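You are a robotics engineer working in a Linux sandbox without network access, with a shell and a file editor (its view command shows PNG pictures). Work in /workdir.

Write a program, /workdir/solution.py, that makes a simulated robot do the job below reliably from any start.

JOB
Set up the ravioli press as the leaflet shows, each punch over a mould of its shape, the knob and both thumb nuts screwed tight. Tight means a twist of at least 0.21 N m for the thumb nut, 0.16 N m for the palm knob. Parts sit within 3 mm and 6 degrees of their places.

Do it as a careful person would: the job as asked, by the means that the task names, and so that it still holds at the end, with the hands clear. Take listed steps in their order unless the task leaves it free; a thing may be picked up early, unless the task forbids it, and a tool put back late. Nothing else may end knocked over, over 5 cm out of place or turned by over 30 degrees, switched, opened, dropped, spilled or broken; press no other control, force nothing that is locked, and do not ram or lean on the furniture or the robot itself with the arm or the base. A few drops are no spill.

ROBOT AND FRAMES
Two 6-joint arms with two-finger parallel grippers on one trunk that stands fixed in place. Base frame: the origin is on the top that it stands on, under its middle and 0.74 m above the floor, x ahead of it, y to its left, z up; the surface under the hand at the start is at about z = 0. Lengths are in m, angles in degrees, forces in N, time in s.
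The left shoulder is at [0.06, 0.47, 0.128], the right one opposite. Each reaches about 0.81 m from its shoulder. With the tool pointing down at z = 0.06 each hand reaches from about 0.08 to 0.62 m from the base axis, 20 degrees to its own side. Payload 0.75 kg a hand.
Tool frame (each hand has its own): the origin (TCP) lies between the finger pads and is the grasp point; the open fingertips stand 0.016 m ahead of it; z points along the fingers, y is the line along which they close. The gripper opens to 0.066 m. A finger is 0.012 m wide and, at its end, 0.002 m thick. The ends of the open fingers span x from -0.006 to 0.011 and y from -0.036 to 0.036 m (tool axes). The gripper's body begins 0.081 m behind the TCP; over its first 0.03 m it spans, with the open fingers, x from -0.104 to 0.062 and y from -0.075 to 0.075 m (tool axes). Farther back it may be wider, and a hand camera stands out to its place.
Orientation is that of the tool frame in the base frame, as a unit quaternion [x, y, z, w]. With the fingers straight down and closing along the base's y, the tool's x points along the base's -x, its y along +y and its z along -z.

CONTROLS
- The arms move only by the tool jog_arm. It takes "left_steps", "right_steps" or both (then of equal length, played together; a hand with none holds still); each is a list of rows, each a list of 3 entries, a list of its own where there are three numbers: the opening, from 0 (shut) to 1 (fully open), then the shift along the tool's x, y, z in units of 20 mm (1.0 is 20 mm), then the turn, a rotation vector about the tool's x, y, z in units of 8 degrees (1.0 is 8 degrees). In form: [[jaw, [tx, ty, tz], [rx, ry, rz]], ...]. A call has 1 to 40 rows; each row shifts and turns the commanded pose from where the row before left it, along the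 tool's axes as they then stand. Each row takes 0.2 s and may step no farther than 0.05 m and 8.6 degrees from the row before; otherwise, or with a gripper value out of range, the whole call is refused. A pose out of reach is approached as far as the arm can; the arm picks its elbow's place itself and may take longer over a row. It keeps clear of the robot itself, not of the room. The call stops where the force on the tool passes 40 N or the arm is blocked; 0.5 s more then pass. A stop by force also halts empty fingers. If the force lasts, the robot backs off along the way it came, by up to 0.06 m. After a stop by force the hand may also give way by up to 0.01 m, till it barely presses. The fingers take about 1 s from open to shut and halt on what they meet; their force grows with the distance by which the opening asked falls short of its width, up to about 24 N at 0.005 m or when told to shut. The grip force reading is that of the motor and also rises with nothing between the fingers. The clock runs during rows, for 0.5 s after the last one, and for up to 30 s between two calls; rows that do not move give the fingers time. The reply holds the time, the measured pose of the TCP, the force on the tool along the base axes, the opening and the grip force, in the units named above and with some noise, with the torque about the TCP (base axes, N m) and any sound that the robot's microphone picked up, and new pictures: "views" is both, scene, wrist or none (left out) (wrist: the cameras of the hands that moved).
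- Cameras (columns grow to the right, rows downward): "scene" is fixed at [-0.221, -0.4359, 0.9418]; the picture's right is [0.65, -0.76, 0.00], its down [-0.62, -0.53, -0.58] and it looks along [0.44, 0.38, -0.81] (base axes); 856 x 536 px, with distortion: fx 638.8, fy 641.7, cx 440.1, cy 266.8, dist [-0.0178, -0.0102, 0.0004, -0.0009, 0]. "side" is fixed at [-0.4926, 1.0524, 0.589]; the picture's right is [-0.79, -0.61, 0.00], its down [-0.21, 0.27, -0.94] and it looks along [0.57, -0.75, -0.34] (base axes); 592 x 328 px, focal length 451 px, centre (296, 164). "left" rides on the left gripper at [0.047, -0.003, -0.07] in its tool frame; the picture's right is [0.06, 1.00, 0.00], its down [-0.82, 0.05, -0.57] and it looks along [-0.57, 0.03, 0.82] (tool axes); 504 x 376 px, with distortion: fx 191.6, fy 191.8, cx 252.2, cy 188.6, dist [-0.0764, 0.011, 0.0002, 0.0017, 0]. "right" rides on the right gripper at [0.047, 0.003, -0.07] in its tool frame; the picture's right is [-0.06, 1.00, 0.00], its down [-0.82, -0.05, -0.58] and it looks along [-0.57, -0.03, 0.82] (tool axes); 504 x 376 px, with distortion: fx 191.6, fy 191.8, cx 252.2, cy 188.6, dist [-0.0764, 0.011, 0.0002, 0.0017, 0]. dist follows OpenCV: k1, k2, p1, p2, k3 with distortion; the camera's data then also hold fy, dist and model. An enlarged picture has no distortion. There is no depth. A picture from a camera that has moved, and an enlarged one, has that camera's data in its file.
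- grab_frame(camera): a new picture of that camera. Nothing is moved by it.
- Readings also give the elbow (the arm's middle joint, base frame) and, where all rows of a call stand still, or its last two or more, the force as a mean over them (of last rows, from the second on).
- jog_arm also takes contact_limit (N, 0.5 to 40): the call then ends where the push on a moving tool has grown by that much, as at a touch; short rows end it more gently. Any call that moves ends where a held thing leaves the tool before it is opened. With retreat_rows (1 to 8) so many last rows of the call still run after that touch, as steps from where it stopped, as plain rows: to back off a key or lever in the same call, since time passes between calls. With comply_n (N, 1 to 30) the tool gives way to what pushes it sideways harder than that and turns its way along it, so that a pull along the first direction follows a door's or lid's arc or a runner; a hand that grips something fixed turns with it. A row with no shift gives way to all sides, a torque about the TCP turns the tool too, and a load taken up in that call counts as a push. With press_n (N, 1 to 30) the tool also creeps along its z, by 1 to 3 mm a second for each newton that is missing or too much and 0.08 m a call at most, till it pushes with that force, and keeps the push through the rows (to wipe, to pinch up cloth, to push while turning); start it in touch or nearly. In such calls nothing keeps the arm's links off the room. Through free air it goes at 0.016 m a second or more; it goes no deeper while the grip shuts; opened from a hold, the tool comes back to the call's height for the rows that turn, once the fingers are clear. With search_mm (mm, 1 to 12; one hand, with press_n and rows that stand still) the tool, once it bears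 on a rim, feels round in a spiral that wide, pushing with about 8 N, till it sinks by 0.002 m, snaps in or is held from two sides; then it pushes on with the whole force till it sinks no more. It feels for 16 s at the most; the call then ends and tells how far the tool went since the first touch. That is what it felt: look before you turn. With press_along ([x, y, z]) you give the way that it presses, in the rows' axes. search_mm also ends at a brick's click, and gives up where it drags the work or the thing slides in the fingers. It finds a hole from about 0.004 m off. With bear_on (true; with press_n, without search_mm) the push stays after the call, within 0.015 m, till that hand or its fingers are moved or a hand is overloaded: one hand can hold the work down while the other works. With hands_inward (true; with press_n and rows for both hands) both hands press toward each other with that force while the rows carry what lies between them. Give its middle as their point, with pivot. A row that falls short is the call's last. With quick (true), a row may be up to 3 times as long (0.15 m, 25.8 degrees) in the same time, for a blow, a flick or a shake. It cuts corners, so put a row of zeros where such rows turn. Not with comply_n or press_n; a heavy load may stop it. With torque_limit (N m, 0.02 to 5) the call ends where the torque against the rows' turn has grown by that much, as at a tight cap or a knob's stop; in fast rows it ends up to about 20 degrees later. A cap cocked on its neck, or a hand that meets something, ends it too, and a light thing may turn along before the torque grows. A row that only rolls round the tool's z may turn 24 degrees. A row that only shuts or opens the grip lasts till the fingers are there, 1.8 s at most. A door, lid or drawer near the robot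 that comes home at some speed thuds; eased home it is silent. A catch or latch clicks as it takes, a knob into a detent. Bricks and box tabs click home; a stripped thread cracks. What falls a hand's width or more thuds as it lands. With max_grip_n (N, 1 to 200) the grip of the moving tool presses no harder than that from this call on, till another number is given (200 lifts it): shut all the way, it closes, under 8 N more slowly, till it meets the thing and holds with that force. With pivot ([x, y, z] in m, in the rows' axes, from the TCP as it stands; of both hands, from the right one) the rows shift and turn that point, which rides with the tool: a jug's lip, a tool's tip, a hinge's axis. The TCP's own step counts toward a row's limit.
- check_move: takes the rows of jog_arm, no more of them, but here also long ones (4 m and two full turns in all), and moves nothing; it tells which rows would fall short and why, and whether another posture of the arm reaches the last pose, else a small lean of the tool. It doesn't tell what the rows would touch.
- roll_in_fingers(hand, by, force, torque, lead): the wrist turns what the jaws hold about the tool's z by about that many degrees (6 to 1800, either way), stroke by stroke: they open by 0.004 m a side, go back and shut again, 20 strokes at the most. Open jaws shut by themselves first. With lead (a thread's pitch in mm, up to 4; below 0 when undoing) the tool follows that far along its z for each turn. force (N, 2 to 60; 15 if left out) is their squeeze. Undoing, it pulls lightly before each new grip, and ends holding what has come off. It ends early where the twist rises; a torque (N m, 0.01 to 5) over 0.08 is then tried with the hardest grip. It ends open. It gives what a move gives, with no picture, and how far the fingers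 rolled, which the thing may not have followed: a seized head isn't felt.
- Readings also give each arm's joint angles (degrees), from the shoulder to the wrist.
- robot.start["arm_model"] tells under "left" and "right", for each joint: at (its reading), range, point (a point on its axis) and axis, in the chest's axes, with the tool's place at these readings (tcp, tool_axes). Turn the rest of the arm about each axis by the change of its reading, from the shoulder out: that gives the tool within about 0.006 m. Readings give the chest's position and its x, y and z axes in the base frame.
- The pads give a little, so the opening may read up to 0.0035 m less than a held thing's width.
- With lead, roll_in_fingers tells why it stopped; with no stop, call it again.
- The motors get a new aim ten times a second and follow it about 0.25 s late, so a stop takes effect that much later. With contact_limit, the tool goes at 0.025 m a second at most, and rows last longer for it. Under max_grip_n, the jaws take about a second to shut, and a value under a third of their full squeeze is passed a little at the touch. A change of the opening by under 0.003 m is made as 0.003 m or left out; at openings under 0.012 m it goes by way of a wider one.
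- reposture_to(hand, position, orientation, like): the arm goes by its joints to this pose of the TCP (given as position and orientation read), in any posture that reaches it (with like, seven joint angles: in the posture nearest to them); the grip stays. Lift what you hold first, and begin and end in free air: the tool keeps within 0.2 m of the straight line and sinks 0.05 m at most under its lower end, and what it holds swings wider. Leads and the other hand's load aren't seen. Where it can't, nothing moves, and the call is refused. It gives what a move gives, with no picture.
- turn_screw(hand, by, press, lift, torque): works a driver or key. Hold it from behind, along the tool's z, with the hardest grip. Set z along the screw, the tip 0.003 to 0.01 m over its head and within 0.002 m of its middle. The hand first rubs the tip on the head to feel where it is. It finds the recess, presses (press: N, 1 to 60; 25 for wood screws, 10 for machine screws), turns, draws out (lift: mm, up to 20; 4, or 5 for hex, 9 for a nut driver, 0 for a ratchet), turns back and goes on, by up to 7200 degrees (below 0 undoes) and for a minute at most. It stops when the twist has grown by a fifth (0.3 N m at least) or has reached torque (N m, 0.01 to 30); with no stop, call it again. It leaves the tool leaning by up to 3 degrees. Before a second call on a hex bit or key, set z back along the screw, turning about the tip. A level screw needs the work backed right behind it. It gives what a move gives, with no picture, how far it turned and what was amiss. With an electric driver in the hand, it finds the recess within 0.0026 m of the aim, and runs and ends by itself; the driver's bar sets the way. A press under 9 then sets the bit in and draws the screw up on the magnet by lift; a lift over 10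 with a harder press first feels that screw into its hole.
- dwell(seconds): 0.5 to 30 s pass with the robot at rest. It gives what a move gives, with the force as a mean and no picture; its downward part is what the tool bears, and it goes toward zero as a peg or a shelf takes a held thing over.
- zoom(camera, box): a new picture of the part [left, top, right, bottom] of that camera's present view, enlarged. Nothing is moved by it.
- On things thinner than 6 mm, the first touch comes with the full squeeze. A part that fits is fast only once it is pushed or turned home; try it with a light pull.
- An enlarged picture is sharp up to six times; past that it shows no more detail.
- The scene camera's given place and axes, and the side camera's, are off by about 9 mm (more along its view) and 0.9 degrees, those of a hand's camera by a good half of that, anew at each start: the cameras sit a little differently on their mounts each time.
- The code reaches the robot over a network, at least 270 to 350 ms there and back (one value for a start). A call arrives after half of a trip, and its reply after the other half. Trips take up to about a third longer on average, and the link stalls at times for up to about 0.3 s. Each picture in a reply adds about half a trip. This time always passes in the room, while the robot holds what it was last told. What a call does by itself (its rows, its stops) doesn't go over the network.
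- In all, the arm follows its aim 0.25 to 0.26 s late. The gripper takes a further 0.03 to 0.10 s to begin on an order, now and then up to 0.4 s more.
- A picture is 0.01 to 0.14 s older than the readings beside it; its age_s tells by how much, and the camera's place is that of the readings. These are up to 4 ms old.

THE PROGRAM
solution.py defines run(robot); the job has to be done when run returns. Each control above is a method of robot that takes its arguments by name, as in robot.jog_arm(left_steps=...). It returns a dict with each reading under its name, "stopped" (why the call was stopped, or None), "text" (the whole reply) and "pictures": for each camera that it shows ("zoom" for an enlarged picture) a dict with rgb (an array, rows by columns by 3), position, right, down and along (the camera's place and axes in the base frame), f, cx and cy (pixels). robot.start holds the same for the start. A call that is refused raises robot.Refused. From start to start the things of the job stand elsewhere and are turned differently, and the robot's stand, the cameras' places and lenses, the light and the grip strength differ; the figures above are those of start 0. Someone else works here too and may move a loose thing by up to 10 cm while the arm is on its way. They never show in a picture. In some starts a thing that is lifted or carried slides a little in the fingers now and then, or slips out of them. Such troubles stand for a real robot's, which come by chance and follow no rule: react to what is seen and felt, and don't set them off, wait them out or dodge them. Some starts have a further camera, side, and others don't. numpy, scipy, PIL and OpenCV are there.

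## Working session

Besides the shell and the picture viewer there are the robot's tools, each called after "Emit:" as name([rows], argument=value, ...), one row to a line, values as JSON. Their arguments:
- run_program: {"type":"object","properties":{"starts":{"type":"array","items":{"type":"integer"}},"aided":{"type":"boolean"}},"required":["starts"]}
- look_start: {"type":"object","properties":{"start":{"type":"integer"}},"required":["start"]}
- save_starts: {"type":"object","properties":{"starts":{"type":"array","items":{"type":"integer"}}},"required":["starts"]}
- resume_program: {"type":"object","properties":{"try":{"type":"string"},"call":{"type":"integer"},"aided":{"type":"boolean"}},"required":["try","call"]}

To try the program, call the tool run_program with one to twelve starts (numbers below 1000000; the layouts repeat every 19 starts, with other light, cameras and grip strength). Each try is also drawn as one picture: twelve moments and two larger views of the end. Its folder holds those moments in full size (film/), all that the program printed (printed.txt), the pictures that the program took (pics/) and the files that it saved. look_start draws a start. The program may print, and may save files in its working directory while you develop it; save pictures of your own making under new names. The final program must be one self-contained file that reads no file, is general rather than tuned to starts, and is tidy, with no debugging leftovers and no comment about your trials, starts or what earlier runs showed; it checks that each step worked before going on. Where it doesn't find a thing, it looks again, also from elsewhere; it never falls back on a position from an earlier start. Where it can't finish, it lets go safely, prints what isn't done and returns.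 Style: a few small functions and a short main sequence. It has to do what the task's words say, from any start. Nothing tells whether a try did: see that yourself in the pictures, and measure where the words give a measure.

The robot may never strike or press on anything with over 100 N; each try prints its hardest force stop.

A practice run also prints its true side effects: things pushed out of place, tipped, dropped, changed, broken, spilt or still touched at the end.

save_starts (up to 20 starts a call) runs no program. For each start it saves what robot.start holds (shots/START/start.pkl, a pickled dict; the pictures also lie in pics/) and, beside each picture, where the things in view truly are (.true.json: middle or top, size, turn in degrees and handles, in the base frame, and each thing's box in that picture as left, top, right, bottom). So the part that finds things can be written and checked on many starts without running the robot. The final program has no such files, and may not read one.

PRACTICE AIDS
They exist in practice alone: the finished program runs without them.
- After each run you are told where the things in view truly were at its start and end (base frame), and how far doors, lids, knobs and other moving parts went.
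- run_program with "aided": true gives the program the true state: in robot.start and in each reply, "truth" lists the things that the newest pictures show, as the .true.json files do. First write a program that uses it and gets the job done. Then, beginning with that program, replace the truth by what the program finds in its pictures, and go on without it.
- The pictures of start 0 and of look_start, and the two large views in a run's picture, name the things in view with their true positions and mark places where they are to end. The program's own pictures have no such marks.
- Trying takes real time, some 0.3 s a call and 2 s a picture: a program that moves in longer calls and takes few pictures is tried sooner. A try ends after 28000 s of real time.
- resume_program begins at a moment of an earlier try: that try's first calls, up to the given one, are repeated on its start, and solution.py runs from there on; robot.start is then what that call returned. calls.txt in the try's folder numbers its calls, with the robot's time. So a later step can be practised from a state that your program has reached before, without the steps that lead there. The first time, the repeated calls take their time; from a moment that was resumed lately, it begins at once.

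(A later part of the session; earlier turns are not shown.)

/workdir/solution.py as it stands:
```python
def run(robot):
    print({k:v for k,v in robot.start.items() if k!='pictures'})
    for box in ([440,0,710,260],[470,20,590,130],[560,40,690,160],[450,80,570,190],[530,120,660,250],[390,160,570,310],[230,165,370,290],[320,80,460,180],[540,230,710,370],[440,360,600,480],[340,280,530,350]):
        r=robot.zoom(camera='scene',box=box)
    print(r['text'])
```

View /workdir/runs/002_start0/film.png

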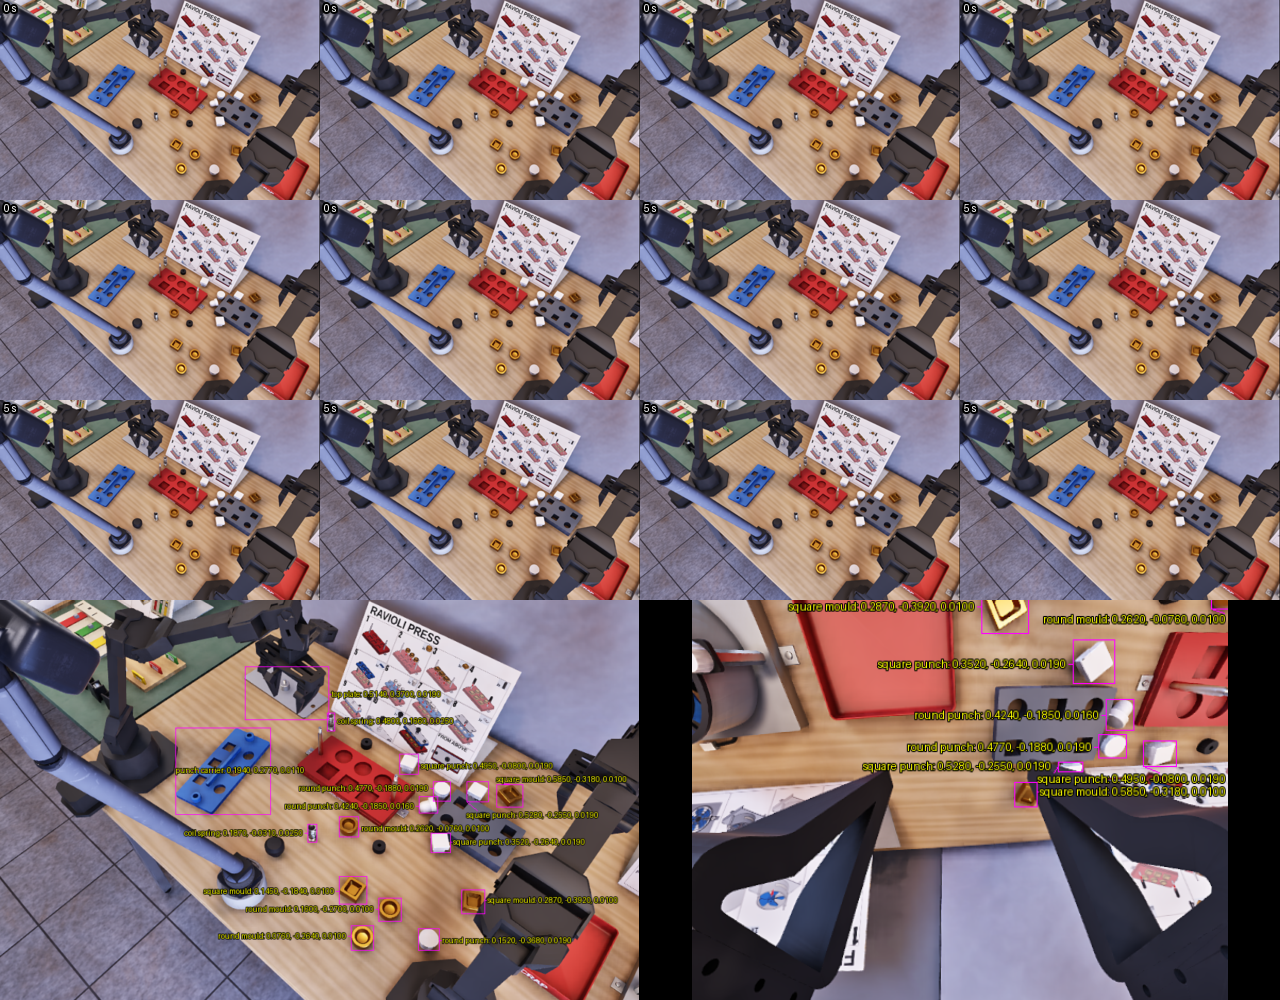

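View /workdir/runs/002_start0/pics/001_zoom.png

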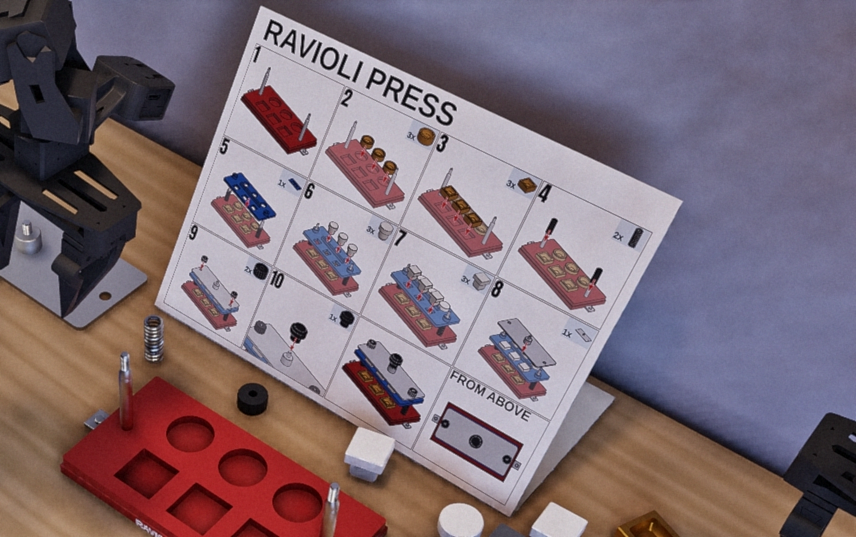

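View /workdir/runs/002_start0/pics/002_zoom.png

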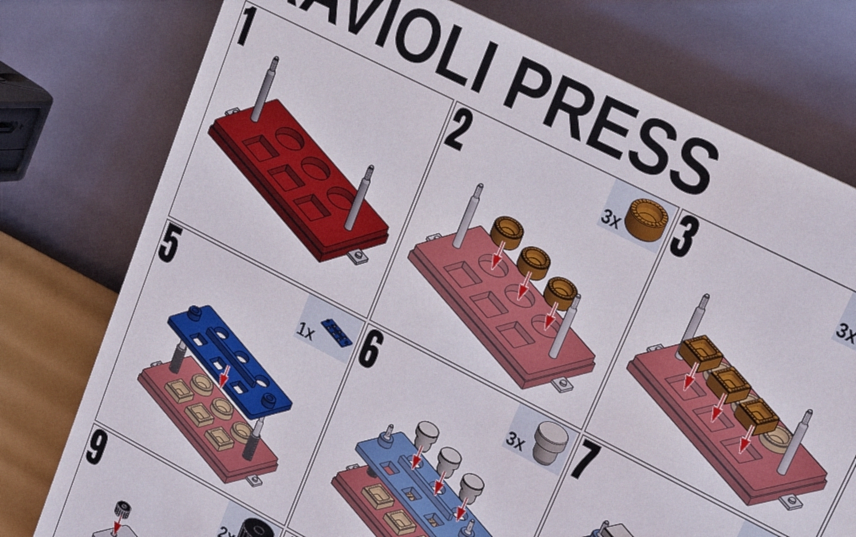

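View /workdir/runs/002_start0/pics/003_zoom.png

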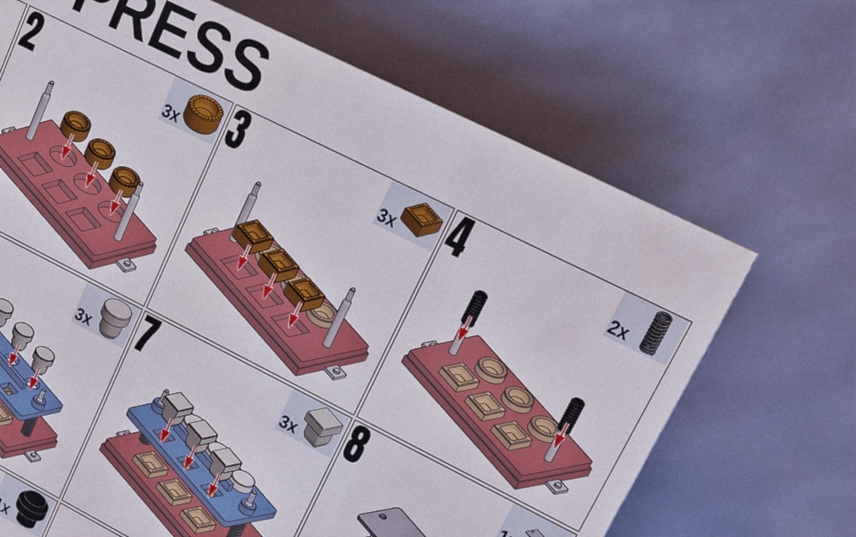

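View /workdir/runs/002_start0/pics/004_zoom.png

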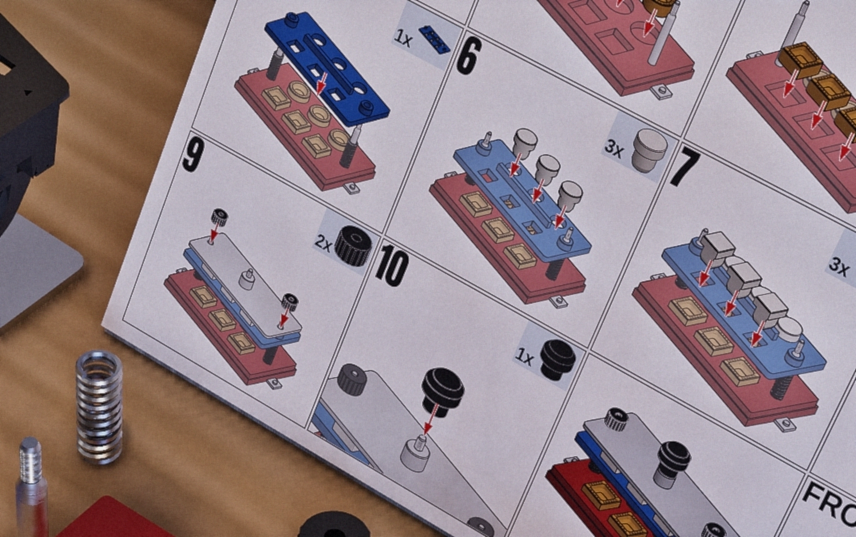

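View /workdir/runs/002_start0/pics/005_zoom.png

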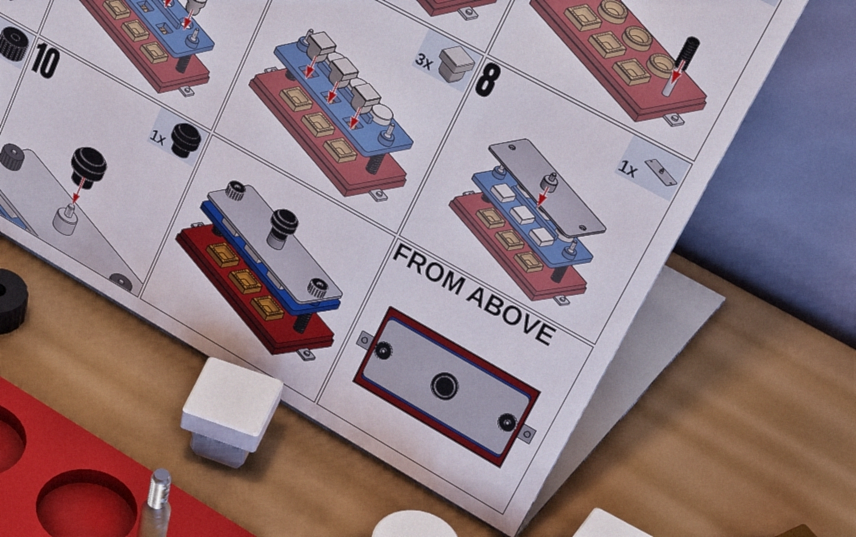

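View /workdir/runs/002_start0/pics/006_zoom.png

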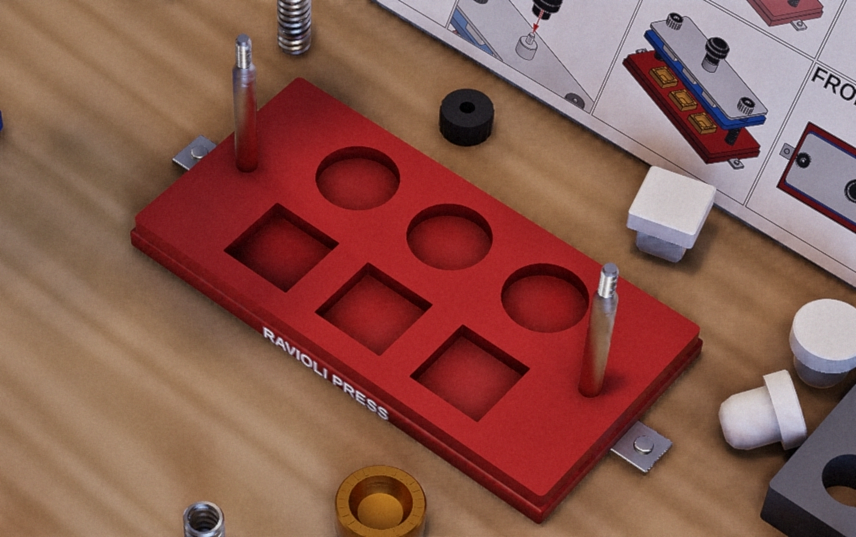

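View /workdir/runs/002_start0/pics/007_zoom.png

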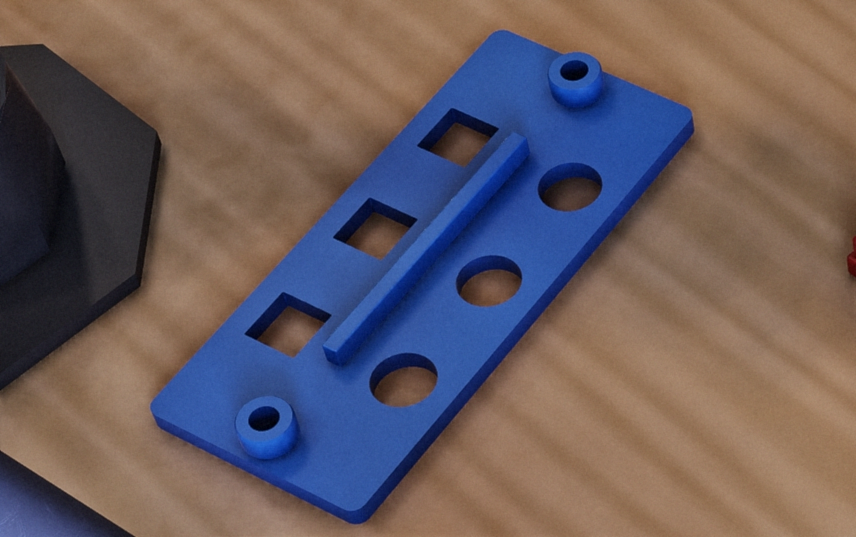

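View /workdir/runs/002_start0/pics/009_zoom.png

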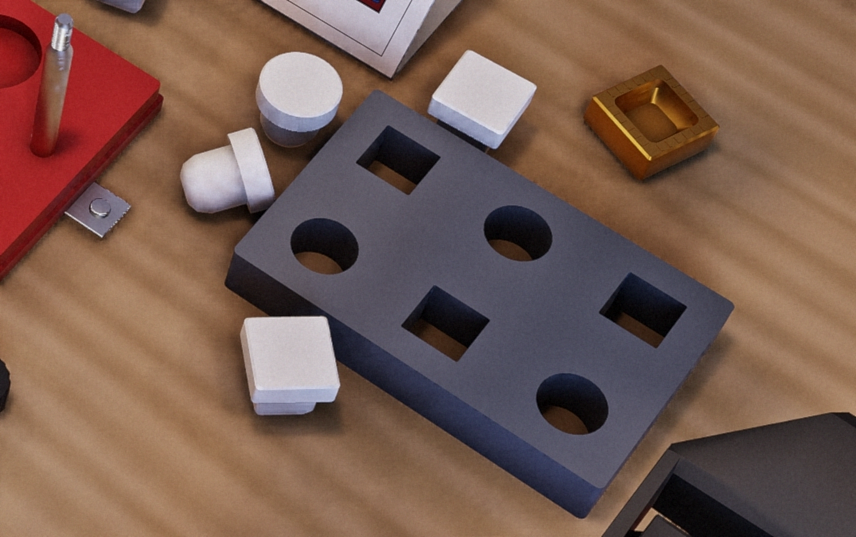

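View /workdir/runs/002_start0/pics/010_zoom.png

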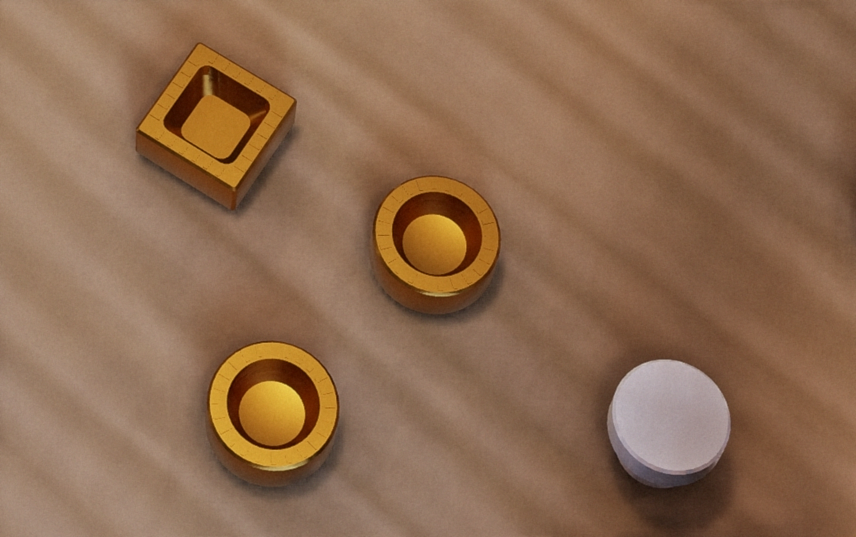

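View /workdir/runs/002_start0/pics/011_zoom.png

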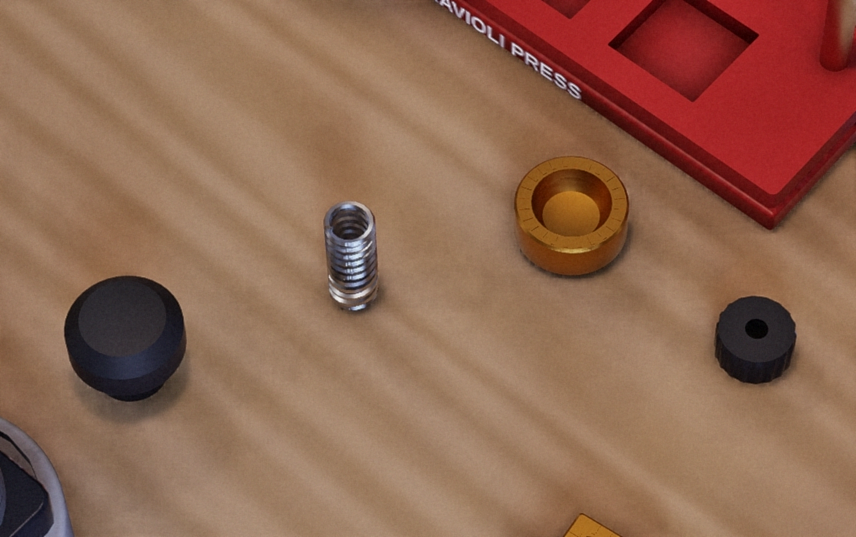

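View /workdir/runs/002_start0/pics/008_zoom.png

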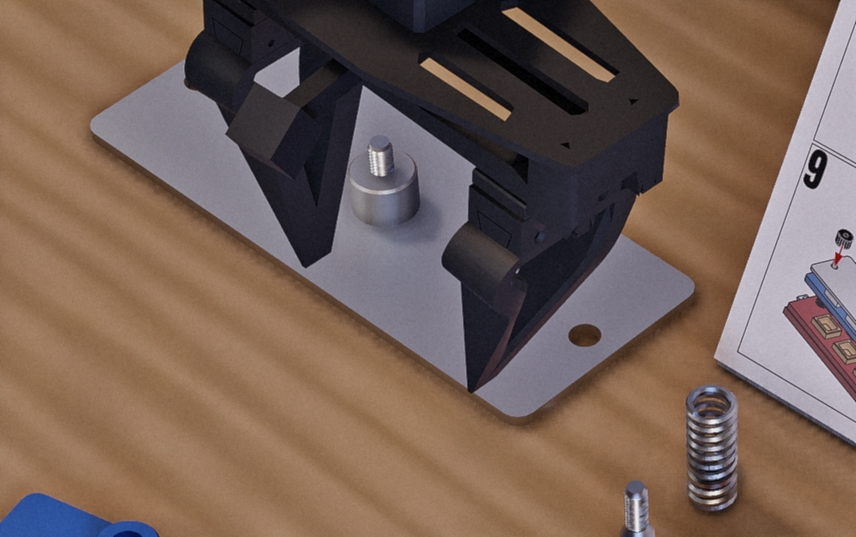

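```bash
cd /workdir; mkdir -p dev out; cat > dev/montage.py <<'EOF'
import pickle, cv2, numpy as np, json, glob
ims=[]
for s in range(19):
    d=pickle.load(open(f'shots/{s}/start.pkl','rb'))
    p=d['pictures']['scene']
    im=p['rgb'][:,:,::-1].copy()
    cv2.putText(im,str(s),(10,40),0,1.3,(0,255,255),3)
    ims.append(cv2.resize(im,(856,536)))
    print(s,list(d['pictures']),p['rgb'].shape,p['position'],p['along'],p['f'],d['left_position'],d['right_position'],d['chest position'], d['arm_model']['left']['point'][1],d['pictures']['left']['f'],d['pictures']['left']['rgb'].shape)
ims.append(ims[0]*0)
for k in range(5):
    a=ims[4*k:4*k+4]
    cv2.imwrite(f'out/m{k}.png',np.vstack([np.hstack(a[:2]),np.hstack(a[2:])]))
for s in range(19):
    T={}
    for f in glob.glob(f'shots/{s}/pics/*.true.json'):
        for t in json.load(open(f))['things']: T[(t['name'],tuple(t['centre']))]=t
    print(s,len(T),[(t['name'],t['centre'],t['tilt']) for t in T.values() if t['tilt']>1 or t['foot_top_z'][0]>0.002], set(k[0] for k in T)-{'round mould','square mould','round punch','square punch','coil spring','top plate','punch carrier'})
EOF
python dev/montage.py
```

```text
0 ['scene', 'right', 'left', 'side'] (536, 856, 3) [-0.221  -0.4359  0.9418] [ 0.4418  0.3807 -0.8124] 638.8 [0.2748, 0.0937, 0.2847] [0.3962, -0.4702, 0.2786] [0.0002, 0.0, 0.1279] [0.06, 0.47, 0.0] 191.6 (376, 504, 3)
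1 ['scene', 'right', 'left', 'side'] (536, 856, 3) [-0.2277  0.6879  1.2996] [ 0.3975 -0.3964 -0.8275] 718.0 [0.3415, 0.2421, 0.2635] [0.2853, -0.055, 0.2623] [-0.0, -0.0001, 0.128] [0.06, 0.47, 0.0] 191.6 (376, 504, 3)
2 ['scene', 'right', 'left', 'side'] (536, 856, 3) [-0.3829 -1.0313  1.3592] [ 0.4084  0.5442 -0.7329] 718.0 [0.285, 0.057, 0.2621] [0.3051, -0.1804, 0.2643] [-0.0001, 0.0, 0.1281] [0.06, 0.47, 0.0] 191.6 (376, 504, 3)
3 ['scene', 'right', 'left', 'side'] (536, 856, 3) [-0.1133  0.5345  1.0403] [ 0.3171 -0.4582 -0.8304] 602.7 [0.3961, 0.4705, 0.2595] [0.3999, -0.3825, 0.2637] [0.0001, 0.0002, 0.1282] [0.06, 0.47, 0.0] 191.6 (376, 504, 3)
4 ['scene', 'right', 'left', 'side'] (536, 856, 3) [ 0.6005 -0.7537  1.1899] [-0.208   0.5536 -0.8064] 680.6 [0.3071, 0.1776, 0.2633] [0.2706, -0.1053, 0.3052] [-0.0002, 0.0, 0.1281] [0.06, 0.47, 0.0] 191.6 (376, 504, 3)
5 ['scene', 'right', 'left', 'side'] (536, 856, 3) [-0.3902 -0.557   1.2883] [ 0.4627  0.3479 -0.8154] 718.0 [0.2849, 0.3673, 0.3055] [0.2998, -0.4701, 0.3257] [-0.0001, 0.0001, 0.1281] [0.06, 0.47, 0.0] 191.6 (376, 504, 3)
6 ['scene', 'right', 'left', 'side'] (536, 856, 3) [-0.6121 -1.2109  1.0824] [ 0.5326  0.6665 -0.5217] 718.0 [0.3075, 0.1769, 0.2637] [0.3414, -0.0962, 0.2617] [-0.0002, -0.0, 0.128] [0.06, 0.47, 0.0] 191.6 (376, 504, 3)
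7 ['scene', 'right', 'left', 'side'] (536, 856, 3) [-0.6297 -0.9957  1.3772] [ 0.522   0.4969 -0.6933] 718.0 [0.3392, 0.104, 0.2626] [0.3957, -0.4703, 0.2606] [-0.0, -0.0001, 0.1281] [0.06, 0.47, 0.0] 191.6 (376, 504, 3)
8 ['scene', 'right', 'left', 'side'] (536, 856, 3) [ 0.4334 -1.1362  0.9375] [-0.123   0.7624 -0.6353] 718.0 [0.288, 0.0389, 0.2625] [0.2819, -0.2151, 0.3026] [0.0001, -0.0001, 0.1278] [0.06, 0.47, 0.0] 191.6 (376, 504, 3)
9 ['scene', 'right', 'left', 'side'] (536, 856, 3) [-0.7101  1.0438  1.3227] [ 0.5247 -0.5636 -0.638 ] 718.0 [0.2803, 0.0776, 0.2972] [0.3178, -0.1567, 0.2631] [0.0001, -0.0001, 0.128] [0.06, 0.47, 0.0] 191.6 (376, 504, 3)
10 ['scene', 'right', 'left', 'side'] (536, 856, 3) [-0.3443  0.8892  1.1187] [ 0.4222 -0.5369 -0.7304] 680.7 [0.3641, 0.293, 0.2643] [0.3409, -0.0959, 0.2624] [0.0001, 0.0001, 0.1279] [0.06, 0.47, 0.0] 191.6 (376, 504, 3)
11 ['scene', 'right', 'left', 'side'] (536, 856, 3) [-0.3424 -0.4707  0.8226] [ 0.5852  0.3964 -0.7074] 592.4 [0.3198, 0.1535, 0.2629] [0.3418, -0.0944, 0.2614] [-0.0001, 0.0001, 0.1279] [0.06, 0.47, 0.0] 191.6 (376, 504, 3)
12 ['scene', 'right', 'left', 'side'] (536, 856, 3) [0.3863 0.7917 0.6583] [-0.1639 -0.7727 -0.6133] 590.6 [0.2881, 0.0347, 0.2616] [0.3963, -0.4693, 0.2565] [0.0001, 0.0, 0.1281] [0.06, 0.47, 0.0] 191.6 (376, 504, 3)
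13 ['scene', 'right', 'left', 'side'] (536, 856, 3) [ 0.4182 -0.8136  0.8105] [-0.1844  0.6789 -0.7106] 530.3 [0.3476, 0.0706, 0.2619] [0.2866, -0.2094, 0.3193] [-0.0001, -0.0, 0.128] [0.06, 0.47, 0.0] 191.6 (376, 504, 3)
14 ['scene', 'right', 'left', 'side'] (536, 856, 3) [-0.1332  0.5261  0.9505] [ 0.3662 -0.5346 -0.7616] 543.8 [0.396, 0.4693, 0.2583] [0.3253, -0.2635, 0.2637] [-0.0, -0.0, 0.128] [0.06, 0.47, 0.0] 191.6 (376, 504, 3)
15 ['scene', 'right', 'left', 'side'] (536, 856, 3) [ 0.5807 -0.7227  0.9115] [-0.2648  0.539  -0.7996] 477.5 [0.286, 0.0521, 0.2628] [0.295, -0.1968, 0.2644] [-0.0001, -0.0001, 0.1279] [0.06, 0.47, 0.0] 191.6 (376, 504, 3)
16 ['scene', 'right', 'left', 'side'] (536, 856, 3) [0.5764 0.7106 0.8087] [-0.3195 -0.6264 -0.711 ] 550.6 [0.2887, 0.029, 0.2618] [0.3111, -0.2797, 0.2639] [-0.0, -0.0001, 0.1279] [0.06, 0.47, 0.0] 191.6 (376, 504, 3)
17 ['scene', 'right', 'left', 'side'] (536, 856, 3) [ 0.5383 -0.7927  0.7473] [-0.2391  0.6713 -0.7015] 541.7 [0.2857, 0.0519, 0.2623] [0.2756, -0.2234, 0.315] [0.0001, -0.0002, 0.128] [0.06, 0.47, 0.0] 191.6 (376, 504, 3)
18 ['scene', 'right', 'left', 'side'] (536, 856, 3) [-0.2787 -0.6679  1.2195] [ 0.3776  0.4484 -0.8101] 718.0 [0.2873, 0.0457, 0.2623] [0.3742, -0.2979, 0.2642] [0.0001, 0.0, 0.1281] [0.06, 0.47, 0.0] 191.6 (376, 504, 3)
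0 16 [('round punch', [0.424, -0.185, 0.016], 74)] set()
1 16 [('round punch', [0.404, -0.333, 0.016], 74)] set()
2 16 [] set()
3 16 [] set()
4 16 [('round punch', [0.435, -0.054, 0.016], 74)] set()
5 16 [] set()
6 16 [] set()
7 16 [] set()
8 16 [] set()
9 16 [] set()
10 16 [] set()
11 16 [] set()
12 16 [] set()
13 16 [] set()
14 16 [] set()
15 16 [] set()
16 16 [] set()
17 16 [('square punch', [0.37, -0.361, 0.02], 5)] set()
18 16 [] set()
```

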